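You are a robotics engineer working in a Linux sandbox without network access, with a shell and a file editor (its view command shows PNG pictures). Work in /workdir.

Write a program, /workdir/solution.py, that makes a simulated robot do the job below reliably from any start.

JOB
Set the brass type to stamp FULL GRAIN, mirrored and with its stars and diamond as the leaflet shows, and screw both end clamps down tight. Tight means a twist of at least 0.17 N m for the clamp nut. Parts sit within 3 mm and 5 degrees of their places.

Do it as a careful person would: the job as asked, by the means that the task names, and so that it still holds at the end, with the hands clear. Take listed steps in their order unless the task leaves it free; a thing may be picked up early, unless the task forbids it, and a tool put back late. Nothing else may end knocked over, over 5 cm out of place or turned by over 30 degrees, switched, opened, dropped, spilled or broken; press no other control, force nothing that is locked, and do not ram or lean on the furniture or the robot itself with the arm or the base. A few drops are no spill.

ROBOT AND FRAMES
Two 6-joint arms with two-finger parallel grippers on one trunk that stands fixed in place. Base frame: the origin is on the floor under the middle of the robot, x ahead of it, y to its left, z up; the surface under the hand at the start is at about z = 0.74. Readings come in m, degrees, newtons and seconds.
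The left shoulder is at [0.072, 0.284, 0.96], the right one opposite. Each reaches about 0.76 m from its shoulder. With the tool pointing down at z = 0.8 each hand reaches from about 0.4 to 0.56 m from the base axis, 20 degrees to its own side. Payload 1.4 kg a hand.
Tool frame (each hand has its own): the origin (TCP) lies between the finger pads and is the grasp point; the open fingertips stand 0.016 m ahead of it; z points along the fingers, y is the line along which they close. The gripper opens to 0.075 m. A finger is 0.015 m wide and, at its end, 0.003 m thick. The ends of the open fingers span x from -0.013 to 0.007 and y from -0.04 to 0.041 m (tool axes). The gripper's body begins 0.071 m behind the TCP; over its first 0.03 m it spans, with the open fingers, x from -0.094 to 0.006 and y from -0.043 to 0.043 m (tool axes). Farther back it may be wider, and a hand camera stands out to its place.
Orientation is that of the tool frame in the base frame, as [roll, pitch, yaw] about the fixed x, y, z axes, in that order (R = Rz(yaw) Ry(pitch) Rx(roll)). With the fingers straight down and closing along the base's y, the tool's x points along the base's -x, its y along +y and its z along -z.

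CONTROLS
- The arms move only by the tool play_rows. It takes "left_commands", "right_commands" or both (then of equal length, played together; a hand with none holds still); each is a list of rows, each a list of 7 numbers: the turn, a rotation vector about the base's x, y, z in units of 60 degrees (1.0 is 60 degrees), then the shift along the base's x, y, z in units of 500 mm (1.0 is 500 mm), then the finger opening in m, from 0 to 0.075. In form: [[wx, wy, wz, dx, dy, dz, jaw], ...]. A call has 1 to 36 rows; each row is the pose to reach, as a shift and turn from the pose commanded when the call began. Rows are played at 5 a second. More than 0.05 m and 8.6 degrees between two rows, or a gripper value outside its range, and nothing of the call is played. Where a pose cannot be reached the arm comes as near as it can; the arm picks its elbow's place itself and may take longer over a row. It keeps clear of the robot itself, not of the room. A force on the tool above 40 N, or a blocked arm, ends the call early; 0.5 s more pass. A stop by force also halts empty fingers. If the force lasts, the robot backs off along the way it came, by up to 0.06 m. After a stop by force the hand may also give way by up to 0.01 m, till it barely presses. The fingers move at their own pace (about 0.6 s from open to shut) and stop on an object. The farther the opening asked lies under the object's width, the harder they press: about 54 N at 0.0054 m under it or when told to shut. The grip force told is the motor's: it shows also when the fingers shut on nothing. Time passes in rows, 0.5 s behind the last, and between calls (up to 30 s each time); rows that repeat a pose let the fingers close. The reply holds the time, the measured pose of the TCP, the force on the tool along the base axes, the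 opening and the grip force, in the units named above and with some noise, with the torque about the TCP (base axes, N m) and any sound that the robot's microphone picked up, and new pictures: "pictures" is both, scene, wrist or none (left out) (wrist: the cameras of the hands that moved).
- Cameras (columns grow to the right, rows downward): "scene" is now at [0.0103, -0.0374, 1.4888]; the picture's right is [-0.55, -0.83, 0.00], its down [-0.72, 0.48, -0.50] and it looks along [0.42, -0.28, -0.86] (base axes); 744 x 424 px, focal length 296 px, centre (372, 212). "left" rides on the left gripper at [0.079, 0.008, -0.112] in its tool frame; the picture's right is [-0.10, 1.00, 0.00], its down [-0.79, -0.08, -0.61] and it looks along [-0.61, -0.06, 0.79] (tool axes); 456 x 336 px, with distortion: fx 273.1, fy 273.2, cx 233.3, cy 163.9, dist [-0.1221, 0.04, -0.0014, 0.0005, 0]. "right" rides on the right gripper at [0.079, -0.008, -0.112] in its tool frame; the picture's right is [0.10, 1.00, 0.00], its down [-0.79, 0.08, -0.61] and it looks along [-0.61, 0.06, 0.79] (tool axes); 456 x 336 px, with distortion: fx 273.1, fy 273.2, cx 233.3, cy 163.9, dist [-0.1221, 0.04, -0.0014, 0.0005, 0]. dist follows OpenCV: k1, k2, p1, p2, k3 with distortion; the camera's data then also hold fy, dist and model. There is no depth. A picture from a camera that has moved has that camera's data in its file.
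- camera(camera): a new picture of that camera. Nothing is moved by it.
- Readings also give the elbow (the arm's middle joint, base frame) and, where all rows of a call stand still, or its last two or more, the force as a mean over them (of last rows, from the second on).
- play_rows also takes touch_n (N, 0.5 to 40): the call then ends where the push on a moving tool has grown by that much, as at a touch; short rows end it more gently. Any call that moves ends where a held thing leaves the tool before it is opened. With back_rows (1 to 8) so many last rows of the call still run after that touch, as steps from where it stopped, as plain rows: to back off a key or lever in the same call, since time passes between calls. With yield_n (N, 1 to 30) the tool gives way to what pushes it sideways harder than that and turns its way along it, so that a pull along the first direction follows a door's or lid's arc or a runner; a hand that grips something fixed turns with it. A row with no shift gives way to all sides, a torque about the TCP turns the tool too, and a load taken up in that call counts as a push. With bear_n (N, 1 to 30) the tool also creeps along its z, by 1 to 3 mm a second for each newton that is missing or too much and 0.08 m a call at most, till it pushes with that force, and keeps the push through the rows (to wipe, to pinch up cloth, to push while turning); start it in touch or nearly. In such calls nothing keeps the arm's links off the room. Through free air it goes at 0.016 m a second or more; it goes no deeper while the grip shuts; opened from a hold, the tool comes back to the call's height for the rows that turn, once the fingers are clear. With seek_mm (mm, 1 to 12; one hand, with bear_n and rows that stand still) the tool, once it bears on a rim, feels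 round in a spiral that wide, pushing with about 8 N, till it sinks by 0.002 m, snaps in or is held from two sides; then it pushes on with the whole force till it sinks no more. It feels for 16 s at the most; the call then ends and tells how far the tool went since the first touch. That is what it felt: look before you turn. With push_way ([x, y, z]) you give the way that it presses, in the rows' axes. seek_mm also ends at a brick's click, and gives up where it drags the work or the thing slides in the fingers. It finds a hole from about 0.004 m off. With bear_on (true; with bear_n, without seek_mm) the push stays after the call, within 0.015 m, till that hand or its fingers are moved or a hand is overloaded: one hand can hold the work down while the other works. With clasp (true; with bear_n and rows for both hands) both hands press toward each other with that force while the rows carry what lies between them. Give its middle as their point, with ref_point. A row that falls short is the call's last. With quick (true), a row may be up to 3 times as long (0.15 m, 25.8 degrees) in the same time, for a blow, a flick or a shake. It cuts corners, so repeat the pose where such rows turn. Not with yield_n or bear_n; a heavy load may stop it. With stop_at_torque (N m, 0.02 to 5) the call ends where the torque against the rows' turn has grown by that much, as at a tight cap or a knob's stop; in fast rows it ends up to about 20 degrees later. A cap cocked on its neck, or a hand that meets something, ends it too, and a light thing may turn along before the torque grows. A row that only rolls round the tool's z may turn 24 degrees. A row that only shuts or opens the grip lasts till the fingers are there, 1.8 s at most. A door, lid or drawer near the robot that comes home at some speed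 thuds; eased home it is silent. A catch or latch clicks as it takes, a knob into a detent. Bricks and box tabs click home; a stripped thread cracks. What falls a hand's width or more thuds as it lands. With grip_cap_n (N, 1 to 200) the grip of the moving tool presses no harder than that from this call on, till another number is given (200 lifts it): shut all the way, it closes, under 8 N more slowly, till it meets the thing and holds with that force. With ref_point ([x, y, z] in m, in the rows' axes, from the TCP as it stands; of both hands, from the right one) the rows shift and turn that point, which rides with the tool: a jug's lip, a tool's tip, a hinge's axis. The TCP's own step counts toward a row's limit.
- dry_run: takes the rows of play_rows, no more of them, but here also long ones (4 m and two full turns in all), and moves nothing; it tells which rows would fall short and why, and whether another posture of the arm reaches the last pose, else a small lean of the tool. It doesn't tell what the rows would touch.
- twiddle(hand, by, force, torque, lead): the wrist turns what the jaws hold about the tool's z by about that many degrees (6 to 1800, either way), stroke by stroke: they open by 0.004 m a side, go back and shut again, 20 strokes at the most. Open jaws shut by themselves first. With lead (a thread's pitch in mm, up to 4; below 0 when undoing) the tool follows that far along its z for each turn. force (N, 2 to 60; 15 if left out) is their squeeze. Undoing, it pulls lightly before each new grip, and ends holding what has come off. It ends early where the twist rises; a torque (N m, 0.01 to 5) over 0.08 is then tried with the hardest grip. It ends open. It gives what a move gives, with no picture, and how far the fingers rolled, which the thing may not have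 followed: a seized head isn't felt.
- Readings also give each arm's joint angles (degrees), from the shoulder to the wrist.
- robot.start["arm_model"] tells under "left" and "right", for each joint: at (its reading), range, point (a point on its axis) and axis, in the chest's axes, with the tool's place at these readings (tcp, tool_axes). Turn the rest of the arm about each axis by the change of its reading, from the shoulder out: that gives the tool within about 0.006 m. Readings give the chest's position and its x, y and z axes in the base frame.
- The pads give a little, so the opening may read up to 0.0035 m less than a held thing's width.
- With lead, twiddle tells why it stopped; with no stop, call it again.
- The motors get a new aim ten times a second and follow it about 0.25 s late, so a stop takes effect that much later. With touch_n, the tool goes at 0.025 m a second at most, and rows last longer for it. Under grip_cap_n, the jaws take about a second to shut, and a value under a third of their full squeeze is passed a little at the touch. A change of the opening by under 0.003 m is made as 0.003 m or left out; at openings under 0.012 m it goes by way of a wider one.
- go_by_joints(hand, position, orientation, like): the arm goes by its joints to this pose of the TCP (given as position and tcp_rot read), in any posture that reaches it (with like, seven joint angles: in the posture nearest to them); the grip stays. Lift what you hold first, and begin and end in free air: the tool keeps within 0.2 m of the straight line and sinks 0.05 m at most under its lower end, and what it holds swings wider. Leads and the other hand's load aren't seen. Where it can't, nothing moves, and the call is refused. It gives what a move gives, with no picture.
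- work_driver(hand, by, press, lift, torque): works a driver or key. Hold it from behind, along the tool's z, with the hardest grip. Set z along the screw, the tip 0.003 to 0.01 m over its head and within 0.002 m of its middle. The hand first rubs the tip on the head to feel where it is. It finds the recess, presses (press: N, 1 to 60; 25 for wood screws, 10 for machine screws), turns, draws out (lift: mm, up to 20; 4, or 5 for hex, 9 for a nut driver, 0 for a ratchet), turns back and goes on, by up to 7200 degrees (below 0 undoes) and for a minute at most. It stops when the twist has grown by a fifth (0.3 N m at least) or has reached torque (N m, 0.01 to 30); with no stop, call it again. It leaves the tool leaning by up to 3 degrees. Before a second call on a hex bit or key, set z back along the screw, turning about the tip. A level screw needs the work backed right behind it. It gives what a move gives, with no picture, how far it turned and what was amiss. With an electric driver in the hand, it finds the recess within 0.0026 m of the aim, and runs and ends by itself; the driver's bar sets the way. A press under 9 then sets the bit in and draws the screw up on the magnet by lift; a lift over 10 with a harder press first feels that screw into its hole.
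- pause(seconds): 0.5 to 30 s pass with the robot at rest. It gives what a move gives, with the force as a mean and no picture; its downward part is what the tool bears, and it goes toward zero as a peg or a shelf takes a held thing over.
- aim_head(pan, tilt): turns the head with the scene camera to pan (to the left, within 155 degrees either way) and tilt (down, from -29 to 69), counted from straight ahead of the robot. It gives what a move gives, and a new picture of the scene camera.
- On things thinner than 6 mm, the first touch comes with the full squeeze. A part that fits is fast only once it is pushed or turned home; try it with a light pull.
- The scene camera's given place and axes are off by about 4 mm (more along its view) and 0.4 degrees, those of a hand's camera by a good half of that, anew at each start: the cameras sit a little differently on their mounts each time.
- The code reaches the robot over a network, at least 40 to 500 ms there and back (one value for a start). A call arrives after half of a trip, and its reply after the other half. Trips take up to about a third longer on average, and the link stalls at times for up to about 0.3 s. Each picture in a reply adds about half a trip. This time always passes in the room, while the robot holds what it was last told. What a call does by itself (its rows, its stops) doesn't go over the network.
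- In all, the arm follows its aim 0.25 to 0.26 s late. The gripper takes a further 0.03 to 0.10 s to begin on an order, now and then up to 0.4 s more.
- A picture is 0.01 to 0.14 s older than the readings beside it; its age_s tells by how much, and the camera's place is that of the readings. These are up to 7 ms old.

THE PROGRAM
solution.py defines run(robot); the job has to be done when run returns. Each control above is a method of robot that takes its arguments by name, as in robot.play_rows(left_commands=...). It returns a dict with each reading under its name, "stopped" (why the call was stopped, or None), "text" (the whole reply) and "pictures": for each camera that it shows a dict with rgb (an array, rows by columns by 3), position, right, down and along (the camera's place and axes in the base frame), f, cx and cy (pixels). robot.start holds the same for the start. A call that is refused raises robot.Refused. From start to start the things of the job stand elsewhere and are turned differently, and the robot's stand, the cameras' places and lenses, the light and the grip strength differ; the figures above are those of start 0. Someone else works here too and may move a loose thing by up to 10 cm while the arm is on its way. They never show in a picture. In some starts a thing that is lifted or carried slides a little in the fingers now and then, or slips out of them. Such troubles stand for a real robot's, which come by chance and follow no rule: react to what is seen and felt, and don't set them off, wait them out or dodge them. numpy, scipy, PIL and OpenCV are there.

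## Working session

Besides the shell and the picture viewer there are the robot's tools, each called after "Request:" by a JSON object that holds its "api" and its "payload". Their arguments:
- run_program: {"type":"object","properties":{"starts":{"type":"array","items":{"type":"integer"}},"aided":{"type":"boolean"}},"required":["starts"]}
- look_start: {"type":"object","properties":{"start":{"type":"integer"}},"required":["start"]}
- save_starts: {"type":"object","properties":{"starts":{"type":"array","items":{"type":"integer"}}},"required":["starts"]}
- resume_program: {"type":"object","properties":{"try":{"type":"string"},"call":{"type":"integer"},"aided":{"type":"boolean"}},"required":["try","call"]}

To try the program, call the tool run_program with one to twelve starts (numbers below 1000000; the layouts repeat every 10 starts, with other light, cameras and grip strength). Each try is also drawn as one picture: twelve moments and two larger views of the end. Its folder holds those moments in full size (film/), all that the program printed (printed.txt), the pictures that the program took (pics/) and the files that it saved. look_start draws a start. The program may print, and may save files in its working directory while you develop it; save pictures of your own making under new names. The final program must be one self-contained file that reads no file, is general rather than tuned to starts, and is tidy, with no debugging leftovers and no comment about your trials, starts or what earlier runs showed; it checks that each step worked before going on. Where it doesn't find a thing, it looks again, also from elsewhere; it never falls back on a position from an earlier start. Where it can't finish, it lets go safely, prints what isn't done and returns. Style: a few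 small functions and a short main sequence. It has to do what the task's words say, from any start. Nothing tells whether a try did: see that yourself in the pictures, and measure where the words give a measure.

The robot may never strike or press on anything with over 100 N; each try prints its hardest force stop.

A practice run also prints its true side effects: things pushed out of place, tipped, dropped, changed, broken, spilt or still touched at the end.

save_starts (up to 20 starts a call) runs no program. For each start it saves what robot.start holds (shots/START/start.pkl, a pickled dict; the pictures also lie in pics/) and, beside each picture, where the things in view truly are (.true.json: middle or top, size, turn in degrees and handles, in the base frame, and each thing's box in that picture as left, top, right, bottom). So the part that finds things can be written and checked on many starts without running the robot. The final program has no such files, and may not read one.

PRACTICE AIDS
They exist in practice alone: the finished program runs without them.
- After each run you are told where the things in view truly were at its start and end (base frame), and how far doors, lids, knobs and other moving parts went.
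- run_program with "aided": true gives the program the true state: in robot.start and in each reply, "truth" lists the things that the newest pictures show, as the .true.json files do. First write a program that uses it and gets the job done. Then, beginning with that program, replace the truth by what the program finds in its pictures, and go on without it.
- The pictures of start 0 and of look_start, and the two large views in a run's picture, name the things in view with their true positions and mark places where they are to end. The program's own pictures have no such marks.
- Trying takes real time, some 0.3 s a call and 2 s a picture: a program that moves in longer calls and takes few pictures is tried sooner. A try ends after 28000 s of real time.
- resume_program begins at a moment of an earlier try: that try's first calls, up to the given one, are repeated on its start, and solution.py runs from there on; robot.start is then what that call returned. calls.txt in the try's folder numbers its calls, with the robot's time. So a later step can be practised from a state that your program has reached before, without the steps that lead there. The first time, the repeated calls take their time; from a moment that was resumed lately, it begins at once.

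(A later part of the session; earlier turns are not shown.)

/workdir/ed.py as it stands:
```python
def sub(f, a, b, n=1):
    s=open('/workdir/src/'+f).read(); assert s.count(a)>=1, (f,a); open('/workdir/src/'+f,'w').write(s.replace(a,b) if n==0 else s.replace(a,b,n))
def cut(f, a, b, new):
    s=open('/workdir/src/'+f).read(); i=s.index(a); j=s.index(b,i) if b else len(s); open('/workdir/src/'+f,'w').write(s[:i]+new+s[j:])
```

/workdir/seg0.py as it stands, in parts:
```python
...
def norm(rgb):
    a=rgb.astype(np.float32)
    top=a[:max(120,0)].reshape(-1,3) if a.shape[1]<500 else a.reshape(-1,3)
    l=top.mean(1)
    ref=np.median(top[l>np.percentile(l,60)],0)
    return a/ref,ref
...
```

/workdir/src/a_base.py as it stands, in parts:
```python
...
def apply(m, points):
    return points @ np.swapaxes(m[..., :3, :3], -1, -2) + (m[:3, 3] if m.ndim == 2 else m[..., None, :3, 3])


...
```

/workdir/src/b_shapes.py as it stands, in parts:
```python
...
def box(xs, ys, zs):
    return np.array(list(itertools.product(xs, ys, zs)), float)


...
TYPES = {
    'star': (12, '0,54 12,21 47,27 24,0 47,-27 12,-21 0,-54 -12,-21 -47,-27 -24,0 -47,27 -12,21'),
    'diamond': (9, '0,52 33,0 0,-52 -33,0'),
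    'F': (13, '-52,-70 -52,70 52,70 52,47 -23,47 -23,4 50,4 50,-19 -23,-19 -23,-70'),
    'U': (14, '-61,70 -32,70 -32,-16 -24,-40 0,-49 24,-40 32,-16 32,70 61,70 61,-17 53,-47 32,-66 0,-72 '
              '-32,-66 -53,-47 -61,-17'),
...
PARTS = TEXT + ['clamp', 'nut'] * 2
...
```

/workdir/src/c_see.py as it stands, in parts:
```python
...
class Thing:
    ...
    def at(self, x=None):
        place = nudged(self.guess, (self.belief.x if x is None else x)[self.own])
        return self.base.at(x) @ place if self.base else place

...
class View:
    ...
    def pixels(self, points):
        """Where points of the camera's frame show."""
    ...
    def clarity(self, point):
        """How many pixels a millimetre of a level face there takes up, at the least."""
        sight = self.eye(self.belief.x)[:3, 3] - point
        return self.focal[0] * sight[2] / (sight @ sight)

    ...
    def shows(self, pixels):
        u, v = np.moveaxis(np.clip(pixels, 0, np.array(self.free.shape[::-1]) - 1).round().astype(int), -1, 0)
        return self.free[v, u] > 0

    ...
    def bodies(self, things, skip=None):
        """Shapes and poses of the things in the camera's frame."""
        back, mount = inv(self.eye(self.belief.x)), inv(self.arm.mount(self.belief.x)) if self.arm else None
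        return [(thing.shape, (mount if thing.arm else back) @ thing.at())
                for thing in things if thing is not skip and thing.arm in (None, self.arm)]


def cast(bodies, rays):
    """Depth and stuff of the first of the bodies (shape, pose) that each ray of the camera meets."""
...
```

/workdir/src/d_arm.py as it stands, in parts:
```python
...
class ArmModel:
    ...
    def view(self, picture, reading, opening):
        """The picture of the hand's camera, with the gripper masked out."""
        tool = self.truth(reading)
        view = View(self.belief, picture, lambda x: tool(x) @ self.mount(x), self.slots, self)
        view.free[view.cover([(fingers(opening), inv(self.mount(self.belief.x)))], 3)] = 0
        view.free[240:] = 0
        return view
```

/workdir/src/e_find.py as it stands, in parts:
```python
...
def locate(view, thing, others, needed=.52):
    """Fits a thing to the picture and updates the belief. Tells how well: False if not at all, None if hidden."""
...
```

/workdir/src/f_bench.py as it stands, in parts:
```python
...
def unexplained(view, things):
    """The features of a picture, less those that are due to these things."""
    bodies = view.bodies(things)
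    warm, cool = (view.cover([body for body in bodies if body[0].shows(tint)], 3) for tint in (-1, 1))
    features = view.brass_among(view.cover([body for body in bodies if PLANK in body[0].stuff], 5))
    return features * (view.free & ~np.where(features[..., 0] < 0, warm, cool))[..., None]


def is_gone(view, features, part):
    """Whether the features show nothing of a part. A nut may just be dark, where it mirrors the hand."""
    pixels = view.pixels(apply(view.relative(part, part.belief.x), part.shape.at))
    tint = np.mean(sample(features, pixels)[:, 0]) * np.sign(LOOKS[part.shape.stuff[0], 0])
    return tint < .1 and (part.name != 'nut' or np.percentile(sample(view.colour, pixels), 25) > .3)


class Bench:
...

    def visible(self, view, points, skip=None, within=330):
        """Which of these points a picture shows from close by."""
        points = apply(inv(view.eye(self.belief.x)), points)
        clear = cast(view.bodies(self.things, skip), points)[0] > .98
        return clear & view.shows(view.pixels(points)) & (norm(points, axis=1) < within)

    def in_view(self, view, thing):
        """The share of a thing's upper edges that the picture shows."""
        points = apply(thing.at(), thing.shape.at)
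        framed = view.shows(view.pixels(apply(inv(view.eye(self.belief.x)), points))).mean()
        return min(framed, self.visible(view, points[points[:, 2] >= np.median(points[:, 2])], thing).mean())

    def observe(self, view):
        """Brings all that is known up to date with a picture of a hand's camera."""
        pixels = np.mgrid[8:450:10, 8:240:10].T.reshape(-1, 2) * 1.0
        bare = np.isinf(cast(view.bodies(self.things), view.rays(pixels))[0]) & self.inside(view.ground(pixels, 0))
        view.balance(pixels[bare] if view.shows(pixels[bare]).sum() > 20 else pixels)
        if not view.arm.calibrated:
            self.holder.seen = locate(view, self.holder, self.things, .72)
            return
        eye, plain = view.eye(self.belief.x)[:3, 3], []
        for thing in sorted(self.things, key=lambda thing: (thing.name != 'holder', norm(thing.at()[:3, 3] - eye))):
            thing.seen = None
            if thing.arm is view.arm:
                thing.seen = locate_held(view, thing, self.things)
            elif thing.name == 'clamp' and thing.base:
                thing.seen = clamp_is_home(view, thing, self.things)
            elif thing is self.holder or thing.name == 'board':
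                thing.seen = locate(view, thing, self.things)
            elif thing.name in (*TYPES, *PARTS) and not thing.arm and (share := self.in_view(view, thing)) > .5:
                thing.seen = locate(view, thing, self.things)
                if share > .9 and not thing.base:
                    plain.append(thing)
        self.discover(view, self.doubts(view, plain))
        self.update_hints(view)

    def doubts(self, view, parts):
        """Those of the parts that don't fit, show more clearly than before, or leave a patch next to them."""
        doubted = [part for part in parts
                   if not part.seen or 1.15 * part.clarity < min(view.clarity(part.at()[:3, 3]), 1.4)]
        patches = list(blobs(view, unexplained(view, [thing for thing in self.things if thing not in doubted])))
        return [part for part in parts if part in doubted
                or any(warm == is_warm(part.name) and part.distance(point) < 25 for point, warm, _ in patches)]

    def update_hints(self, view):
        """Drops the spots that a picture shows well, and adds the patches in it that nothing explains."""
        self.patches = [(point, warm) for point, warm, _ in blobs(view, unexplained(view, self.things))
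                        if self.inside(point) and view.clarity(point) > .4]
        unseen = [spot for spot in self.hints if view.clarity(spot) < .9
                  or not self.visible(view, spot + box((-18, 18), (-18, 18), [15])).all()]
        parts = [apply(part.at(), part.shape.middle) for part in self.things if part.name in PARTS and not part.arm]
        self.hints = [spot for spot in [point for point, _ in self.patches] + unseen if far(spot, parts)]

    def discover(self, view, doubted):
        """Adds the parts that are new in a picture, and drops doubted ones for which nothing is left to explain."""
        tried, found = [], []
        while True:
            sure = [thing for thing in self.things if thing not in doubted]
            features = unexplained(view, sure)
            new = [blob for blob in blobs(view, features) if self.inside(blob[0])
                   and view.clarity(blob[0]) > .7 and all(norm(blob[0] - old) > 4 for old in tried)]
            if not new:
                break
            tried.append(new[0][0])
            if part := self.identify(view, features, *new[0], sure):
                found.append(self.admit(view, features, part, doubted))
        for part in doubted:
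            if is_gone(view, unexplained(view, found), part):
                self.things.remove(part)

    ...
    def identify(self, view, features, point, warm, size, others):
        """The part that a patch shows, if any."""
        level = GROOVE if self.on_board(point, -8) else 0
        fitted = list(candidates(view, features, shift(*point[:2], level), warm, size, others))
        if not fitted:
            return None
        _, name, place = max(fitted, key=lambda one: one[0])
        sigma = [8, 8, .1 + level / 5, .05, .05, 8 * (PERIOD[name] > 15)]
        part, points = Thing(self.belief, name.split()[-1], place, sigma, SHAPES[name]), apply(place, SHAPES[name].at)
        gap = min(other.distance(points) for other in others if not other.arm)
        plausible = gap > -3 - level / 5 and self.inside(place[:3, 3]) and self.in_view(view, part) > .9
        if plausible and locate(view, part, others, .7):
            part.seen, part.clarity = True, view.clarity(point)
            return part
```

```bash
cd /workdir && cat src/g_move.py; cat rp7.py
```

```text
# ---------------------------------------------------------------- moving

class Arm(ArmModel):
    """Moves one arm; all poses are true poses of its tool."""

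    def __init__(self, robot, bench, side):
        super().__init__(bench.belief, side)
        self.robot, self.bench, self.reply, self.jaw, self.held = robot, bench, robot.start, 75, None
        self.home = shift(230, 400 * np.sign(self.root[1, 3]), 990) @ spin(2, 30 * np.sign(self.root[1, 3])) @ DOWN
        self.parked = self.calibrated = self.dazzled = False

    @property
    def reading(self):
        return read_pose(self.reply, self.side)

    @property
    def tool(self):
        return self.truth(self.reading)(self.belief.x)

    @property
    def opening(self):
        return self.reply[self.side + '_opening'] * 1000

    @property
    def twist(self):
        return self.reply[self.side + '_ft_torque'][2]

    def note(self, reply):
        """Takes in the reply to a move, and makes sure that all went well."""
        before, self.reply, self.parked = self.reading, reply, False
        moved = between(before, self.reading)
        self.belief.forget(self.slack_slots, np.exp(-(norm(moved[:3]) + 3 * norm(moved[3:])) / 30), SLACK)
        if self.held and self.opening < 1.5:
            self.bench.lose(self.held)
            self.held = None
            raise Trouble('the part slipped out of the fingers')
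        if reply['stopped']:
            raise Trouble(reply['stopped'])

    def play(self, readings, **options):
        """Goes through these readings, with more of them where they lie too far apart for a row."""
        way = []
        for last, this in zip([self.reading, *readings], readings):
            change = between(last, this)
            rows = int(max(norm(change[:3]) / 48, norm(change[3:]) / 8.4)) + 1
            way += [nudged(last, change * (k + 1) / rows) for k in range(rows)]
        changes = [between(self.reading, reading) for reading in way[:36]]
        rows = [np.r_[change[3:] / 60, change[:3] / 500, self.jaw / 1000].tolist() for change in changes]
        self.note(self.robot.play_rows(**{self.side + '_commands': rows}, **options))
        if way[36:]:
            self.play(way[36:], **options)

    def line(self, tool, step=30.0):
        change = between(self.reading, self.reading_for(tool))
        rows = int(max(norm(change[:3]) / step, norm(change[3:]) / 6)) + 1
        self.play([nudged(self.reading, change * (k + 1) / rows) for k in range(rows)])

    def settle(self, tool, within=1.2, tries=5):
        """Goes straight to a pose, and ends with a fading shiver that frees the joints from their friction."""
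        for _ in range(tries):
            change = between(self.reading, self.reading_for(tool))
            if norm(change[:3]) < within and norm(change[3:]) < within:
                break
            change *= max(.65, 1 - 1.3 / (norm(change) + .1))  # The joints tend to overshoot.
            rows = int(max(norm(change[:3]) / 8, norm(change[3:]) / 4)) + 3
            way = [nudged(self.reading, change * (1 - np.cos(np.pi * (k + 1) / rows)) / 2) for k in range(rows)]
            shiver = np.outer(np.linspace(1, 0, 11) * (-1) ** np.arange(11), (.12, .6, -.6, .75, .75, .75))
            self.play([*way, *chain(self.root, joints(self.root, way[-1]) + shiver)[-1]])

    def bear(self, depth, way=(0, 0, 0)):
        """Sinks by up to this depth, till the hand bears down lightly, while it goes a way to the side."""
        down = unit(between(self.reading, self.reading_for(shift(z=-10) @ self.tool))[:3])
        rows = [shift(*step) @ self.reading for step in np.linspace((0, 0, 0), way, int(min(depth + 8, 36)))]
        self.play(rows, bear_n=3, push_way=down.tolist())

    def follow(self, tools):
        self.play([self.reading_for(tool) for tool in tools])

    def grip(self, jaw):
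        self.jaw = min(jaw, 75)
        self.play([self.reading] * 2)

    def outline(self):
        """Points all over the hand and what it holds."""
        points = hand_points(self.opening, max(self.opening, self.jaw))
        return np.vstack([points, apply(self.held.at(), self.held.shape.corners)]) if self.held else points

    def route(self, tool):
        """The readings along the lowest clear way, by the joints, from over the hand to over a pose, if any."""
        reliefs, points = [Relief(self.bench.things, margin, 34) for margin in (2, 9, 20)], self.outline()
        for widest, via, height in itertools.product((2, 1, 0), ([], [self.home]), range(0, 250, 10)):
            ends = np.array([self.over(end, max(0, TABLE_Z + height - end[2, 3])) for end in (self.tool, tool)])
            corners = self.angles(np.array([ends[0], *via, ends[1]]))
            way = np.vstack([np.linspace(a, b, int(abs(b - a).max() / 2) + 2) for a, b in zip(corners, corners[1:])])
            readings = chain(self.root, way)[-1]
            # The berth that things are given widens on the way out, and narrows on the way in.
            berths = np.minimum(abs(way[:, None] - way[[0, -1]]).max(2).min(1) // 6, widest).astype(int)
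            if all(reliefs[k].room(self.truth(one)(self.belief.x), points) > 12 for k, one in zip(berths, readings)):
                return readings

    def travel(self, tool):
        """Goes up, over and down, and lets the hand stop swaying."""
        readings = self.route(tool)
        if readings is None:
            raise Trouble('there is no clear way')
        rise = between(self.reading, readings[0])
        lift = [nudged(self.reading, rise * k / 6) for k in range(7)]
        if norm(rise[:3]) > 5:
            self.play(spaced(lift))
        self.play(spaced([self.reading, *readings]))
        if norm(between(self.tool, tool)[:3]) > 5:
            self.line(tool)
        self.note(self.robot.pause(seconds=1))

    def park(self):
        if not self.parked:
            self.travel(self.home)
            self.parked = True

    def look(self):
        view = self.view(self.robot.camera(camera=self.side)['pictures'][self.side], self.reading, self.opening)
        before = self.held and self.held.at()
        self.bench.observe(view)
        self.dazzled = view.dazzled
        if self.held and norm((self.held.at() - before)[:3, 3]) > 5:
            raise Trouble(f'the {self.held.name} has slid in the fingers')
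        return view

    def measure_mount(self, picture):
        """Learns where the camera sits from the outline of the fingers."""
        view = self.view(picture, self.reading, self.opening)
        tips = Thing(self.belief, 'fingers', np.eye(4), [0] * 6, fingers(self.opening))
        view.balance(np.mgrid[10:440:10, 10:230:10].T.reshape(-1, 2) * 1.0)
        view.free[60:200, 4:-4], view.free[200:], tips.arm = 1, 0, self
        return locate(view, tips, [], .4)

    def vantages(self, point, distances, sides, rows, face=(0, 0, 1)):
        """Merits and poses, best first, from which the camera has a clear view of a face at a point."""
        tilts, yaws, distance, side, row = np.array(list(itertools.product(
            range(-24, 37, 12), range(0, 360, 15), distances, sides, rows))).T
        aims = apply(self.nominal_mount, unit(np.c_[side, row, np.ones(len(row))]) * distance[:, None])
        tools = spin(2, yaws) @ spin(1, -tilts) @ DOWN
        tools[:, :3, 3] = point - np.einsum('nij,nj->ni', tools[:, :3, :3], aims)
        q, sights = self.angles(tools), (tools @ self.nominal_mount)[:, :3, 3] - point
        clarity = np.minimum(273 * (sights @ face) / distance ** 2, 1.25)
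        effort = abs(q - joints(self.root, self.reading)).max(1)
        merit = np.minimum(leeway(q), 15) / 2 + 20 * clarity - 6 * abs(side) + 10 * row - effort / 25
        order = np.argsort(-merit)
        order = order[leeway(q[order]) > 3]
        bodies = [(thing.shape, shift(*-point) @ thing.at()) for thing in self.bench.things if thing.shape.radius > 50]
        order = order[cast(bodies, sights[order])[0] > 1][:600]
        order = order[Relief(self.bench.things, 25, 34).room(tools[order], hand_points(75, 75)) > 16]
        return [(merit[k], tools[k]) for k in order]

    def fresh_vantage(self, holder, distance, postures):
        """The pose that frames the holder from a distance in a posture most unlike these, if there is any."""
        middle = (holder.at() @ shift(z=WALL_TOP))[:3, 3]
        tools = np.array([tool for _, tool in self.vantages(middle, [distance], [0], (-.2, -.3))])
        if not len(tools):
            return None
        corners = apply(inv(tools @ self.nominal_mount) @ holder.at(), holder.shape.at[::10])
        side, row = abs(corners[..., 0]) / corners[..., 2], corners[..., 1] / corners[..., 2]
        framed = ((side < .75) & (row > -.52) & (row < np.where(side < .2, .2, -.05))).mean(1)
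        novelty = [norm(self.angles(tools) - old, axis=1) for old in postures] + [100 - np.arange(len(tools))]
        return tools[np.argmax(300 * framed + np.min(novelty, 0))]


def spaced(readings):
    """Leaves out the readings that aren't needed to keep the rows short enough."""
    kept = readings[:1]
    for this, following in zip(readings[1:], readings[2:]):
        change = between(kept[-1], following)
        if norm(change[:3]) > 42 or norm(change[3:]) > 7.5:
            kept.append(this)
    return kept[1:] + readings[-1:]

# rp7.py run upto : the old program (sol081) drives; at each look the new perception is tried from the same state
import sys,pickle,os,types,numpy as np,time
run=sys.argv[1]; out=f'/workdir/rp_{run}'; os.makedirs(out,exist_ok=True)
m=types.ModuleType('S'); sys.modules['S']=m; exec(compile(open('/workdir/old/sol081.py').read(),'sol081.py','exec'),m.__dict__)
ns=dict(m.__dict__); msgs=[]; ns['log']=lambda *a: msgs.append(a) if a[0]=='RIVALS' else 0
exec(open('/workdir/src/e_find.py').read()+'\n'+open('/workdir/src/f_bench.py').read(),ns)
m.cv2.setNumThreads(1); calls=pickle.load(open(f'/workdir/runs/{run}/calls.pkl','rb'))[:int(sys.argv[2])]; m.DEV['out']=out; m.DEV['pics']=False
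_o=m.Bench.observe; T=[0,0]
def state(b): return [(t.name,t.at()) for t in b.things if not t.arm and not t.base and t.name in (*m.TYPES,*m.PARTS)]
def show(s): return [(n,*map(int,P[:2,3]),int(m.heading(P)),round(float(P[2,2]),1)) for n,P in s]
def minus(a,b): return [(n,P) for n,P in a if not any(n==k and np.linalg.norm((P-Q)[:3,3])<5 and (abs((m.heading(P)-m.heading(Q)+m.PERIOD[n]/2)%m.PERIOD[n]-m.PERIOD[n]/2)<10) for k,Q in b)]
def observe(b,view):
    keep=b.belief.x.copy(),b.belief.cov.copy(),list(b.things),[dict(vars(t)) for t in b.things],list(b.hints),view.colour.copy()
    msgs.clear(); cls=b.__class__; b.__class__=ns['Bench']; t=time.process_time(); b.observe(view); T[0]+=time.process_time()-t; new=state(b); b.__class__=cls
    b.belief.x,b.belief.cov,b.things,vs,b.hints,view.colour=keep
    for t,v in zip(b.things,vs): vars(t).clear(); vars(t).update(v)
    t=time.process_time(); _o(b,view); T[1]+=time.process_time()-t; old=state(b)
    if minus(new,old) or minus(old,new): print(m.DEV['calls'],'new only',show(minus(new,old)),'old only',show(minus(old,new)),[x[1] for x in msgs],flush=True)
m.Bench.observe=observe
try: m.run(None,calls)
except SystemExit as e: print(run,e,T)
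```

```bash
cd /workdir && cat src/c_see.py src/d_arm.py; diff old/src_081/f_bench.py src/f_bench.py | grep '^<'
```

```text
# ---------------------------------------------------------------- estimation

class Belief:
    """Mean and covariance of everything that is estimated."""

    def __init__(self):
        self.x, self.cov = np.zeros(0), np.zeros((0, 0))

    def add(self, sigma, mean=0.0):
        known = len(self.x)
        self.x = np.r_[self.x, np.zeros(len(sigma)) + mean]
        self.cov = np.pad(self.cov, (0, len(sigma)))
        self.cov[known:, known:] = np.diag(np.square(sigma))
        return np.arange(known, len(self.x))

    def forget(self, slots, keep, sigma):
        self.x[slots] *= keep
        self.cov[slots] *= keep
        self.cov[:, slots] *= keep
        self.cov[slots, slots] += (1 - keep ** 2) * np.square(sigma)

    def spread(self, function, slots, noise):
        """For a pose that depends on these slots: its covariance with some noise, and the filter's gain for it."""
        centre = function(self.x)
        steps = np.eye(len(self.x))[slots] * 0.01
        slope = np.array([between(centre, function(self.x + step)) for step in steps]).T * 100
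        cross = self.cov[:, slots] @ slope.T
        own = slope @ cross[slots] + np.diag(np.square(noise))
        return own, cross @ inv(own)


class Thing:
    """A thing that lies on the table, sits on another thing (its base), or rides in the tool frame of an arm."""

    def __init__(self, belief, name, place, sigma, shape=None):
        self.belief, self.name, self.shape = belief, name, shape or SHAPES[name]
        self.own, self.seen, self.clarity = belief.add(sigma), None, np.inf
        self.put(place, sigma)

    def put(self, place, sigma, arm=None, base=None):
        self.belief.forget(self.own, 0, sigma)
        self.guess, self.arm, self.base = place, arm, base
        self.slots = np.r_[self.own, base.own] if base else self.own

    def at(self, x=None):
        place = nudged(self.guess, (self.belief.x if x is None else x)[self.own])
        return self.base.at(x) @ place if self.base else place

    def distance(self, points):
        """About how far the nearest of these points of the base frame lies outside it."""
        return self.shape.distance(apply(inv(self.at()), np.atleast_2d(points))).min()

    def loosen(self, changes):
        """Allows for it having moved by about each of these changes, either way."""
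        self.belief.cov[np.ix_(self.own, self.own)] += np.transpose(changes) @ changes


# ---------------------------------------------------------------- pictures

# The share of edges that agree, less a toll for a great change; how many of the sign's agree, less half of all.
Fit = namedtuple('Fit', 'share sign change cov')
BURNT = .94  # A colour above this may be any brighter.


def sample(image, pixels):
    flat = np.float32(pixels).reshape(len(pixels), -1, 2)
    found = cv2.remap(image, flat, None, cv2.INTER_CUBIC, borderMode=cv2.BORDER_REPLICATE)
    return found.reshape(pixels.shape[:-1] + image.shape[2:])


def opened(mask, size):
    """The mask without what is thinner than this size."""
    return cv2.morphologyEx(mask, cv2.MORPH_OPEN, np.ones((size, size)))


def closed(mask, size):
    """The mask without the gaps that are thinner than this size."""
    return cv2.morphologyEx(mask, cv2.MORPH_CLOSE, np.ones((size, size)))


def fill(image, outline, value, border=0):
    outline = np.int32(np.round(np.clip(outline, -3e4, 3e4) * 16))
    cv2.fillPoly(image, [outline], value, shift=4)
    if border:
        cv2.polylines(image, [outline], True, value, int(2 * border), shift=4)


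class View:
    """A picture, in linear colours in which the table is white, with the pose of its camera."""

    def __init__(self, belief, picture, eye, slots, arm=None):
        self.belief, self.eye, self.slots, self.arm = belief, eye, slots, arm
        self.focal = np.array([picture['f'], picture.get('fy', picture['f'])])
        self.centre, self.lens = np.array([picture['cx'], picture['cy']]), np.array(picture.get('dist', [0.0] * 5))
        self.colour = (np.float32(picture['rgb']) / 255) ** 2.2
        self.free = np.zeros(self.colour.shape[:2], np.uint8)
        self.free[4:-4, 4:-4] = 1

    def white(self, pixels):
        """The colour of the table, which most of these pixels show; where it is burnt out, shadows tell its hue."""
        colours = sample(self.colour, pixels[self.shows(pixels)])
        light = colours.sum(1)
        white = np.median(colours[light >= np.percentile(light, 50)], 0)
        red, _, blue = np.moveaxis(self.colour, -1, 0)
        shadows = self.colour[(red > .5) & (red < .9) & (blue > .4 * red) & (blue < .9 * red)]
        if white[0] > BURNT and len(shadows) > 50:
            hue = np.median(shadows / shadows[:, :1], 0)
            white = hue * max(white / hue)
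        return white

    def balance(self, pixels):
        """Scales the colours by those of the table, and works out the features."""
        burnt, white = self.colour > BURNT, self.white(pixels)
        self.colour /= white
        self.colour = np.maximum(self.colour, burnt * np.minimum(self.colour.max(2, keepdims=True), 1))
        self.dazzled = white[2] > .8
        red, green, blue = np.moveaxis(cv2.GaussianBlur(self.colour, (0, 0), .6), -1, 0)
        tint = np.clip(9 * (blue - red) / (red + green + blue + .1), -1, 1)
        tint[burnt[..., 0] & (closed(np.uint8(tint < -.9), 15) > 0)] = -1  # What is burnt out amid brass is a sign.
        shine = np.clip(cv2.dilate(green * (tint < -.9), np.ones((21, 21))), .5, 1)
        self.features = np.dstack([tint, tint ** 2 * np.clip(3 * green / shine - 1.2, 0, 1.5)])

    def brass_among(self, wood):
        """The features, less the tint of the wood in these pixels; brass is much poorer in blue."""
        warm = wood & (self.features[..., 0] < 0)
        if not warm.any():
            return self.features
        red, green, blue = np.moveaxis(cv2.GaussianBlur(self.colour, (0, 0), .8), -1, 0)
        ratio = red * blue / (green ** 2 + 1e-4)
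        brass = np.clip(6 - 7 * ratio / np.median(ratio[warm]), 0, 1)
        brass = opened(closed(brass, 3), 7)
        return self.features * np.where(warm, brass, 1)[..., None]

    def pixels(self, points):
        """Where points of the camera's frame show."""
        x, y = np.moveaxis(points[..., :2] / np.maximum(points[..., 2:], 1), -1, 0)
        k1, k2, p1, p2, _ = self.lens
        r2 = np.minimum(x * x + y * y, 2)
        gain = 1 + k1 * r2 + k2 * r2 * r2
        bent = x * gain + 2 * p1 * x * y + p2 * (r2 + 2 * x * x), y * gain + p1 * (r2 + 2 * y * y) + 2 * p2 * x * y
        return np.stack(bent, -1) * self.focal + self.centre

    def rays(self, pixels):
        flat = cv2.undistortPoints(((pixels - self.centre) / self.focal).reshape(-1, 1, 2), np.eye(3), self.lens)
        return np.c_[flat[:, 0], np.ones(len(flat))]

    def ground(self, pixels, height):
        """Where these pixels lie in the base frame, at this height above the table."""
        eye = self.eye(self.belief.x)
        rays = self.rays(pixels) @ eye[:3, :3].T
        return eye[:3, 3] + rays * (TABLE_Z + height - eye[2, 3]) / np.minimum(rays[:, 2:], -.01)

    def clarity(self, point):
        """How many pixels a millimetre of a level face there takes up, at the least."""
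        sight = self.eye(self.belief.x)[:3, 3] - point
        return self.focal[0] * sight[2] / (sight @ sight)

    def cover(self, bodies, border):
        """Which pixels the bodies (shape, pose) cover, with a border."""
        rows, columns = self.free.shape
        grid = np.mgrid[.5:columns:2, .5:rows:2].T
        mask = np.isfinite(cast(bodies, self.rays(grid))[0]).reshape(grid.shape[:2])
        return cv2.dilate(np.uint8(mask).repeat(2, 0).repeat(2, 1), np.ones((2 * border + 1,) * 2)) > 0

    def shows(self, pixels):
        u, v = np.moveaxis(np.clip(pixels, 0, np.array(self.free.shape[::-1]) - 1).round().astype(int), -1, 0)
        return self.free[v, u] > 0

    def relative(self, thing, x):
        """The pose of a thing in the camera's frame."""
        return inv(self.arm.mount(x) if thing.arm else self.eye(x)) @ thing.at(x)

    def bodies(self, things, skip=None):
        """Shapes and poses of the things in the camera's frame."""
        back, mount = inv(self.eye(self.belief.x)), inv(self.arm.mount(self.belief.x)) if self.arm else None
        return [(thing.shape, (mount if thing.arm else back) @ thing.at())
                for thing in things if thing is not skip and thing.arm in (None, self.arm)]


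def cast(bodies, rays):
    """Depth and stuff of the first of the bodies (shape, pose) that each ray of the camera meets."""
    depth, stuff, ways = np.full(len(rays), np.inf), np.full(len(rays), TABLE), unit(rays)
    for shape, place in bodies:
        middle = apply(place, shape.middle)
        near = np.flatnonzero(middle @ middle - np.maximum(ways @ middle, 0) ** 2 < shape.radius ** 2)
        if not len(near):
            continue
        hits = shape.hits(inv(place)[:3, 3], rays[near] @ place[:3, :3])
        first = hits.min(1) < depth[near]
        depth[near[first]], stuff[near[first]] = hits.min(1)[first], shape.stuff[hits.argmin(1)[first]]
    return depth, stuff


def edges(view, shape, place, others):
    """The edges that show well: pixels, normals, colour weights, how they move with the pose, which are marks."""
    turn, points = place[:3, :3].T, apply(place, shape.at)
    rim = ((shape.face1 @ turn) * points).sum(1) * ((shape.face2 @ turn) * points).sum(1) < 0
    k = np.flatnonzero(rim & view.shows(view.pixels(points)) & (points[:, 2] > 30))
    points, out = points[k], unit(np.cross(shape.along[k] @ turn, points[k]))
    out *= np.sign((out * ((shape.face1[k] + shape.face2[k]) @ turn)).sum(1, keepdims=True))
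    own = shape.hits(inv(place)[:3, 3], points @ turn.T)
    own[shape.owner[k, None] == np.arange(own.shape[1])] = np.inf
    clear = np.minimum(own.min(1), cast(others, points)[0]) > 1 - 0.7 / points[:, 2]
    depth, beyond = cast([(shape, place)] + others, points + out * points[:, 2:] * 2 / view.focal[0])
    weights = CONTRAST[shape.inner[k], np.where(shape.outer[k] < 0, beyond, shape.outer[k])]
    good = clear & (depth > 1 - 4 / points[:, 2]) & weights.any(1) & ~(view.dazzled & (shape.inner[k] == CAP))
    points, out, k = points[good], out[good], k[good]
    pixels = view.pixels(points)
    normals = unit(view.pixels(points + shape.along[k] @ turn * .01) - pixels)[:, ::-1] * (1, -1)
    normals *= np.sign(((view.pixels(points + out * .01) - pixels) * normals).sum(1, keepdims=True))
    moves = [np.eye(3)[i] if i < 3 else np.cross(np.radians(np.eye(3)[i - 3]), points - place[:3, 3]) for i in range(6)]
    moves = np.stack([view.pixels(points + move * .01) - pixels for move in moves], -1) * 100
    return pixels, normals, weights[good], moves, shape.owner[k] < 0


def snap(view, pixels, normals, weights, reach):
    """How far along each normal the edge lies, and how strong it is."""
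    steps = np.arange(-reach - 1, reach + 1.01, .5)
    line = pixels[:, None] + steps[:, None] * normals[:, None]
    aside = normals[:, None, ::-1] * (.6, -.6)
    profile = np.einsum('nsc,nc->ns', sample(view.colour, line + aside) + sample(view.colour, line - aside), weights)
    rise, steps = (profile[:, 4:] + profile[:, 3:-1] - profile[:, 1:-3] - profile[:, :-4]) / 6, steps[2:-2]
    peaks = np.where((rise[:, 1:-1] >= rise[:, :-2]) & (rise[:, 1:-1] >= rise[:, 2:]), rise[:, 1:-1], 0)
    rows, k = np.arange(len(rise)), (peaks * np.exp(-.5 * (steps[1:-1] / reach) ** 2)).argmax(1)
    before, peak, after = (rise[rows, k + i] for i in range(3))
    fraction = np.clip((before - after) / np.minimum(before - 2 * peak + after, -1e-9), -1, 1) / 4
    return steps[k + 1] + fraction, peaks[rows, k]


def rough_fit(view, found, prior, boldness):
    """The change of pose that puts the edges on contrast, by sampling ever more closely."""
    pixels, normals, weights, moves, _ = (a[::max(1, len(a) // 120)] for a in found)
    mean, cov, chance = np.zeros(6), prior * boldness, np.random.default_rng(0)
    for _ in range(9):
        width = np.sqrt(np.einsum('nik,kl,nil->n', moves, cov, moves).mean())
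        if width < 1.5:
            break
        gap = np.clip(width / 3, 1.5, 6)
        soft = cv2.GaussianBlur(np.minimum(view.colour, 1.3), (0, 0), gap / 2)
        tries = chance.multivariate_normal(mean, cov, 500)
        spots = pixels + np.einsum('nik,mk->mni', moves, tries)
        rise = ((sample(soft, spots + gap * normals) - sample(soft, spots - gap * normals)) * weights).sum(2)
        score = np.where(view.shows(spots), np.tanh(rise * 3), .2).mean(1)
        best = tries[np.argsort(-score + .004 * ((tries @ inv(prior)) * tries).sum(1))[:25]]
        mean, cov = best.mean(0), np.cov(best.T) + cov * .1
    return mean


def fine_fit(view, shape, place, prior, others, change):
    """Draws the edges of a shape to those of the picture, beginning with a change of its pose."""
    stiff = np.pad(inv(prior), (0, 1))
    stiff[6, 6] = 0.3 ** -2  # The last unknown is how far light spills over dark edges.
    for reach in (4, 2.5, 2):
        pixels, normals, weights, moves, marks = edges(view, shape, nudged(place, change), others)
        if len(pixels) < 10:
            return Fit(0, 0, change, prior)
        offset, strength = snap(view, pixels, normals, weights, reach)
        slope = np.c_[np.einsum('nik,ni->nk', moves, normals), np.sign(weights.sum(1))]
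        wanted, miss = offset + slope[:, :6] @ change, offset
        for scale in (reach / 2, reach / 3, reach / 4, reach / 4):
            trust = np.clip(strength / .05 - .5, 0, 1) / (1 + (miss / scale) ** 2) / (.12 * max(1, len(miss) / 30))
            cov = inv(stiff + (slope.T * trust) @ slope)
            solved = cov @ (slope.T * trust) @ wanted
            miss = wanted - slope @ solved
        change = solved[:6]
    agree = (strength > .04) & (abs(miss) < 1)
    return Fit(agree.mean() - change @ inv(prior) @ change / 150, np.sum(agree[marks] - .5), change, cov[:6, :6])


def fit(view, shape, place, prior, others):
    """The best fit of a shape to the picture; None if it is hidden."""
    found, fits = edges(view, shape, place, others), []
    if len(found[0]) < 10:
        return None
    for boldness in 1, .2, 2.5, .5, 0:
        start = rough_fit(view, found, prior, boldness)
        fits.append(fine_fit(view, shape, place, prior, others, start))
        if fits[-1].share > .85 or not start.any() and boldness >= 1:
            break
    return max(fits, key=lambda one: one.share)
# ---------------------------------------------------------------- arms

SLACK = [.5, .5, .4, .12, .12, .12]  # What the error model leaves over at one pose.


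def read_pose(reply, side):
    m = shift(*np.multiply(reply[side + '_position'], 1000))
    m[:3, :3] = Rotation.from_euler('xyz', reply[side + '_tcp_rot'], degrees=True).as_matrix()
    return m


def camera_pose(picture):
    m = shift(*np.multiply(picture['position'], 1000))
    m[:3, :3] = Rotation.from_matrix(np.c_[picture['right'], picture['down'], picture['along']]).as_matrix()
    return m


class ArmModel:
    """Tells where an arm's tool and camera truly are, given what its motors read."""

    def __init__(self, belief, side):
        self.belief, self.side, sign = belief, side, 1 if side == 'left' else -1
        self.root = shift(60, 300 * sign, 960)
        self.nominal_mount = shift(79.5, 7.8 * sign, -111.7) @ spin(2, 90 + 5.6 * sign) @ spin(0, -37.7)
        self.root_slots = belief.add([6, 6, 6, .6, .6, .6], [0, 0, 0, 0, -.75, 0])
        self.joint_slots = belief.add([2, 2, 2, 2.5, 3, 4])
        self.sag_slots = belief.add([0, .15, .2, .3, .5, 0], [0, 0, 0, .5, .8, 0])
        self.tool_slots = belief.add([.7, .7, .7, .3, .3, .3])
        self.slack_slots = belief.add(SLACK)
        self.mount_slots = belief.add([2.2, 1.8, 2.5, .25, .25, .25])
        self.slots = np.arange(self.root_slots[0], self.mount_slots[-1] + 1)
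        self.usual = belief.x[self.slots], np.sqrt(belief.cov[self.slots, self.slots])

    def forget(self):
        """Drops what has been learnt about the joints."""
        mean, sigma = self.usual
        self.belief.forget(self.slots[:-6], 0, sigma[:-6])
        self.belief.x[self.slots[:-6]] = mean[:-6]

    def loads(self, q):
        """The torques of the arm's own weight on its joints."""
        frames = chain(self.root, q)
        spots = [frame[..., :3, 3] for frame in frames]
        masses = [(1.3, (spots[1] + spots[2]) / 2), (1.0, (spots[2] + spots[3]) / 2), (.7, spots[4]),
                  (.8, (frames[6] @ shift(-40, 0, -80))[..., :3, 3])]
        torques = np.zeros_like(q)
        for k in range(1, 5):
            moment = sum(np.cross(at - spots[k], (0, 0, -.0098 * mass)) for mass, at in masses[k - 1:])
            torques[..., k] = (moment * frames[k][..., :3, AXES[k]]).sum(-1)
        return torques

    def truth(self, reading):
        """The true pose of the tool at this reading, as a function of the estimates."""
        q = joints(self.root, reading)
        loads = self.loads(q)

        def tool(x):
            bent = q + x[self.joint_slots] + x[self.sag_slots] * loads
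            end = chain(nudged(self.root, x[self.root_slots]), bent)[-1] @ nudged(np.eye(4), x[self.tool_slots])
            return nudged(end, x[self.slack_slots])
        return tool

    def angles(self, tool):
        """What the joints read when the tool truly is at one or many poses."""
        x = self.belief.x
        bent = joints(nudged(self.root, x[self.root_slots]), tool @ inv(nudged(np.eye(4), x[self.tool_slots])))
        q = bent - x[self.joint_slots]
        return q - x[self.sag_slots] * self.loads(q)

    def reading_for(self, tool):
        reading = chain(self.root, self.angles(tool))[-1]
        return reading @ inv(self.truth(reading)(self.belief.x)) @ tool

    def over(self, tool, rise):
        """The pose so much higher; where the joints don't allow that, the arm swings up from its shoulder."""
        if leeway(self.angles(shift(z=rise) @ tool)) > 0:
            return shift(z=rise) @ tool
        shoulder = self.root @ spin(2, self.angles(tool)[0]) @ LINKS[0]
        return shoulder @ spin(1, -np.degrees(rise / norm((tool - shoulder)[:2, 3]))) @ inv(shoulder) @ tool

    def mount(self, x):
        return nudged(self.nominal_mount, x[self.mount_slots])

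    def view(self, picture, reading, opening):
        """The picture of the hand's camera, with the gripper masked out."""
        tool = self.truth(reading)
        view = View(self.belief, picture, lambda x: tool(x) @ self.mount(x), self.slots, self)
        view.free[view.cover([(fingers(opening), inv(self.mount(self.belief.x)))], 3)] = 0
        view.free[240:] = 0
        return view
<         for _, _, place in itertools.islice(best_guesses(view, features, guesses, 25), 6):
<         eye, doubted = view.eye(self.belief.x)[:3, 3], []
<                 clearer = 1.15 * thing.clarity < min(view.clarity(thing.at()[:3, 3]), 1.4)
<                 if share > .9 and not thing.base and (not thing.seen or clearer):
<                     doubted.append(thing)
<         self.discover(view, doubted)
<         """Adds the parts that are new in a picture, and drops doubted ones that are plainly gone."""
<         for thing in doubted:
<             pixels = view.pixels(apply(view.relative(thing, self.belief.x), thing.shape.at))
<             tint = np.mean(sample(view.features, pixels)[:, 0]) * np.sign(LOOKS[thing.shape.stuff[0], 0])
<             if tint < .1 and np.percentile(sample(view.colour, pixels), 25) > .3:
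<                 self.things.remove(thing)
<         tried = []
<                 return
<             for point, warm, size in new:
<                 tried.append(point)
<                 part = self.identify(view, features, point, warm, size, sure)
<                 if part:
<                     same = [old for old in doubted if old in self.things and norm((old.at() - part.at())[:2, 3]) < 15]
<                     if same:
<                         vars(same[0]).update(vars(part))
<                         doubted.remove(same[0])
<                     else:
<                         self.things.append(part)
<                     break
```

```bash
cd /workdir && grep -n "visible(\|in_view(" src/*.py | grep -v "^src/x_" && python3 - <<'P'
from ed import *
sub('f_bench.py','''    def visible(self, view, points, skip=None, within=330):
        """Which of these points a picture shows from close by."""
        points = apply(inv(view.eye(self.belief.x)), points)
        clear = cast(view.bodies(self.things, skip), points)[0] > .98
        return clear & view.shows(view.pixels(points)) & (norm(points, axis=1) < within)

    def in_view(self, view, thing):
        """The share of a thing's upper edges that the picture shows."""
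        points = apply(thing.at(), thing.shape.at)
        framed = view.shows(view.pixels(apply(inv(view.eye(self.belief.x)), points))).mean()
        return min(framed, self.visible(view, points[points[:, 2] >= np.median(points[:, 2])], thing).mean())

''','')
sub('f_bench.py','''def is_gone(''','''def visible(view, points, things, skip=None):
    """Which of these points a picture shows from close by, past these things."""
    points = apply(inv(view.eye(view.belief.x)), points)
    clear = cast(view.bodies(things, skip), points)[0] > .98
    return clear & view.shows(view.pixels(points)) & (norm(points, axis=1) < 330)


def in_view(view, thing, others):
    """The share of a thing's upper edges that the picture shows."""
    points = apply(thing.at(), thing.shape.at)
    framed = view.shows(view.pixels(apply(inv(view.eye(view.belief.x)), points))).mean()
    return min(framed, visible(view, points[points[:, 2] >= np.median(points[:, 2])], others, thing).mean())


def is_gone(''')
sub('f_bench.py','''        eye, plain = view.eye(self.belief.x)[:3, 3], []''','''        eye = view.eye(self.belief.x)[:3, 3]''')
sub('f_bench.py','''            elif thing.name in (*TYPES, *PARTS) and not thing.arm and (share := self.in_view(view, thing)) > .5:
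                thing.seen = locate(view, thing, self.things)
                if share > .9 and not thing.base:
                    plain.append(thing)
        self.discover(view, self.doubts(view, plain))
''','''            elif thing.name in (*TYPES, *PARTS) and not thing.arm and in_view(view, thing, self.things) > .5:
                thing.seen = locate(view, thing, self.things)
        self.discover(view, self.doubts(view))
''')
sub('f_bench.py','''    def doubts(self, view, parts):
        """Those of the parts that don't fit, show more clearly than before, or leave a patch next to them."""
        doubted = [part for part in parts
                   if not part.seen or 1.15 * part.clarity < min(view.clarity(part.at()[:3, 3]), 1.4)]
''','''    def doubts(self, view):
        """The loose parts that plainly don't fit, show more clearly than before, or leave a patch next to them."""
        parts = [thing for thing in self.things if thing.name in (*TYPES, *PARTS) and not (thing.base or thing.arm)]
        doubted = [part for part in parts if in_view(view, part, self.things) > .9
                   and (not part.seen or 1.15 * part.clarity < min(view.clarity(part.at()[:3, 3]), 1.4))]
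''')
sub('f_bench.py','''not self.visible(view, spot + box((-18, 18), (-18, 18), [15])).all()]''','''not visible(view, spot + box((-18, 18), (-18, 18), [15]), self.things).all()]''')
sub('f_bench.py','''self.in_view(view, part) > .9
        if plausible''','''in_view(view, part, others) > .9
        if plausible''')
sub('f_bench.py','''            if is_gone(view, unexplained(view, found), part):''','''            if in_view(view, part, sure) > .9 and is_gone(view, unexplained(view, found), part):''')
P
grep -n "visible(\|in_view(" src/*.py | grep -v "^src/x_"; (OMP_NUM_THREADS=1 python3 rp7.py 081_start9787 760 > /tmp/a.txt 2>&1 &  OMP_NUM_THREADS=1 python3 rp7.py 081_start9676 760 > /tmp/b.txt 2>&1; wait); cut -c1-330 /tmp/a.txt /tmp/b.txt
```

```text
src/f_bench.py:116:    def visible(self, view, points, skip=None, within=330):
src/f_bench.py:122:    def in_view(self, view, thing):
src/f_bench.py:126:        return min(framed, self.visible(view, points[points[:, 2] >= np.median(points[:, 2])], thing).mean())
src/f_bench.py:145:            elif thing.name in (*TYPES, *PARTS) and not thing.arm and (share := self.in_view(view, thing)) > .5:
src/f_bench.py:165:                  or not self.visible(view, spot + box((-18, 18), (-18, 18), [15])).all()]
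src/f_bench.py:208:        plausible = gap > -3 - level / 5 and self.inside(place[:3, 3]) and self.in_view(view, part) > .9
src/f_bench.py:32:def visible(view, points, things, skip=None):
src/f_bench.py:39:def in_view(view, thing, others):
src/f_bench.py:43:    return min(framed, visible(view, points[points[:, 2] >= np.median(points[:, 2])], others, thing).mean())
src/f_bench.py:147:            elif thing.name in (*TYPES, *PARTS) and not thing.arm and in_view(view, thing, self.things) > .5:
src/f_bench.py:155:        doubted = [part for part in parts if in_view(view, part, self.things) > .9
src/f_bench.py:166:                  or not visible(view, spot + box((-18, 18), (-18, 18), [15]), self.things).all()]
src/f_bench.py:184:            if in_view(view, part, sure) > .9 and is_gone(view, unexplained(view, found), part):
src/f_bench.py:209:        plausible = gap > -3 - level / 5 and self.inside(place[:3, 3]) and in_view(view, part, others) > .9
217 new only [('clamp', 639, 132, 13, -0.9)] old only [('clamp', 592, 120, 17, 1.0), ('clamp', 635, 131, 13, 1.0)] [[('clamp', -1700, None, 18), ('clamp', 1791, 1.0, 13)]]
499 new only [('clamp', 592, 120, -162, 1.0)] old only [('clamp', 592, 120, 17, 1.0), ('clamp', 636, 132, 13, 1.0)] [[('clamp', 537, 0.74, 18), ('clamp', -16, False, 13), ('clamp', 737, 1.0, -162)]]
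501 new only [('clamp', 592, 120, -162, 1.0)] old only [('clamp', 592, 120, 17, 1.0), ('clamp', 636, 132, 13, 1.0)] [[('clamp', 537, 0.75, 18), ('clamp', -25, False, 13), ('clamp', 746, 1.0, -162)]]
503 new only [('clamp', 592, 120, -162, 1.0)] old only [('clamp', 592, 120, 17, 1.0), ('clamp', 636, 132, 13, 1.0)] [[('clamp', 551, 0.82, 18), ('clamp', -8, False, 13), ('clamp', 754, 1.0, -162)]]
509 new only [('clamp', 592, 120, -162, 1.0)] old only [('clamp', 592, 120, 17, 1.0), ('clamp', 636, 132, 13, 1.0)] [[('clamp', 564, 0.79, 18), ('clamp', -13, False, 13), ('clamp', 772, 1.0, -162)]]
579 new only [('clamp', 591, 120, -162, 1.0)] old only [('clamp', 592, 121, 17, 1.0), ('clamp', 636, 132, 13, 1.0)] [[('clamp', 810, 0.63, 18), ('clamp', -1243, False, 13), ('clamp', 1027, 1.0, -162)]]
581 new only [('clamp', 591, 120, -162, 1.0)] old only [('clamp', 592, 121, 17, 1.0), ('clamp', 636, 132, 13, 1.0)] [[('clamp', 893, 0.61, 18), ('clamp', -1178, False, 13), ('clamp', 1185, 1.0, -162)]]
584 new only [('clamp', 592, 121, -162, 1.0)] old only [('clamp', 592, 121, 17, 1.0), ('clamp', 636, 132, 13, 1.0)] [[('clamp', 766, 0.56, 18), ('clamp', -1579, False, 13), ('clamp', 1139, 1.0, -162)]]
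590 new only [('clamp', 592, 121, -162, 1.0)] old only [('clamp', 636, 132, 13, 1.0)] [[('clamp', -1362, False, 13), ('clamp', 1113, 1.0, -162)]]
678 new only [('clamp', 334, 4, -175, 1.0)] old only [('clamp', 379, 6, 1, 1.0), ('clamp', 334, 4, 4, 1.0), ('clamp', 346, 5, 4, 1.0)] [[('clamp', -157, False, 1), ('clamp', 1027, 0.78, 4), ('clamp', 1240, 1.0, -176)]]
690 new only [('clamp', 334, 4, -175, 1.0)] old only [('clamp', 335, 4, 4, 1.0), ('clamp', 346, 5, 4, 1.0), ('clamp', 364, 7, 4, 1.0)] [[('nut', 980, 0.98, 0), ('nut', 972, 1.0, 0)], [('clamp', 560, 0.84, 4), ('clamp', 524, 0.59, 4), ('clamp', 788, 1.0, -176)]]
694 new only [('clamp', 378, 5, 0, 1.0)] old only [('clamp', 346, 5, 4, 1.0), ('clamp', 365, 7, 4, 1.0)] [[('clamp', -835, None, 4), ('clamp', -409, 0.65, 5), ('clamp', -89, 1.0, 0)]]
702 new only [('clamp', 309, 2, -82, -0.0)] old only [('clamp', 346, 5, 4, 1.0)] [[('nut', 1091, 0.99, 0), ('nut', 1075, 1.0, 0)], [('clamp', -324, 0.54, 4), ('clamp', -65, 1.0, -83)]]
707 new only [('clamp', 334, 4, -175, 1.0)] old only [('clamp', 346, 5, 4, 1.0), ('clamp', 365, 8, 5, 1.0)] [[('clamp', 385, False, 4), ('clamp', 160, 0.59, 5), ('clamp', 822, 1.0, -176)]]
738 new only [('clamp', 329, 6, -175, 1.0)] old only [('clamp', 365, 8, 5, 1.0), ('clamp', 304, 4, -53, -0.0)] [[('nut', 982, 1.0, 0), ('nut', 992, 1.0, 0)], [('clamp', -79, False, 5), ('clamp', 489, 0.84, -44), ('clamp', 852, 1.0, -175)]]
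740 new only [('clamp', 329, 6, -175, 1.0)] old only [('clamp', 365, 8, 5, 1.0), ('clamp', 304, 4, -45, -0.0)] [[('nut', 1152, 0.99, 0), ('nut', 1127, 1.0, 0)], [('clamp', -102, False, 5), ('clamp', 574, 0.83, -36), ('clamp', 1039, 1.0, -175)]]
750 new only [('clamp', 329, 6, -175, 1.0)] old only [('clamp', 365, 8, 5, 1.0)] [[('clamp', -1, False, 5), ('clamp', 1109, 1.0, -176)]]
081_start9787 end of replay [188.52516414200028, 158.53196525799996]
67 new only [('clamp', 623, -40, 96, 1.0)] old only [('nut', 618, -32, 0, 1.0)] [[('nut', -89, False, 0), ('clamp', 449, 1.0, 96)]]
92 new only [('clamp', 389, 20, 59, 1.0)] old only [('nut', 367, -21, 68, -0.0), ('clamp', 389, 20, -120, 1.0)] [[('nut', 581, 0.8, 68), ('clamp', 491, 0.54, -121), ('clamp', 750, 1.0, 59)]]
100 new only [] old only [('nut', 377, 178, 0, 1.0)] [[('nut', -448, False, 0), ('clamp', 598, 1.0, -89)]]
149 new only [] old only [('clamp', 389, 20, -120, 1.0)] [[('nut', 366, 0.67, 142), ('clamp', 324, 0.57, -121), ('nut', 415, 1.0, -76)]]
151 new only [] old only [('clamp', 389, 20, -120, 1.0)] [[('nut', 388, 0.65, 147), ('clamp', 358, 0.65, -121), ('nut', 453, 1.0, -110)]]
184 new only [('clamp', 365, -18, -122, 1.0)] old only [('nut', 368, -22, 150, -0.0), ('clamp', 389, 20, -120, 1.0)] [[('nut', 390, False, 151), ('clamp', -2303, None, -121), ('clamp', 1148, 1.0, -123)]]
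186 new only [('clamp', 365, -17, -123, 1.0)] old only [('nut', 368, -22, 150, -0.0), ('clamp', 389, 20, -120, 1.0)] [[('nut', 379, False, 151), ('clamp', -2018, None, -121), ('clamp', 1192, 1.0, -124)]]
192 new only [('clamp', 365, -17, -124, 1.0)] old only [('nut', 368, -22, 151, -0.0), ('clamp', 389, 20, -120, 1.0)] [[('nut', 400, False, 151), ('clamp', -2559, None, -121), ('clamp', 1287, 1.0, -125)]]
243 new only [('clamp', 390, 20, 59, 1.0)] old only [('clamp', 390, 19, -120, 1.0)] [[('L', 604, 1.0, 138), ('L', 604, 1.0, 138)], [('clamp', 336, None, -121), ('clamp', 583, 1.0, 60)]]
311 new only [('clamp', 390, 19, 59, 1.0)] old only [('clamp', 390, 19, -120, 1.0)] [[('nut', 506, 0.86, -115), ('nut', 416, 1.0, -101)], [('clamp', 387, 0.54, -121), ('clamp', 642, 1.0, 59)]]
313 new only [('clamp', 390, 20, 58, 1.0)] old only [('clamp', 390, 19, -120, 1.0)] [[('nut', 528, 0.84, -115), ('nut', 466, 1.0, -88)], [('clamp', 363, 0.54, -121), ('clamp', 634, 1.0, 59)]]
081_start9676 end of replay [210.7246317130001, 161.6640322979996]
```

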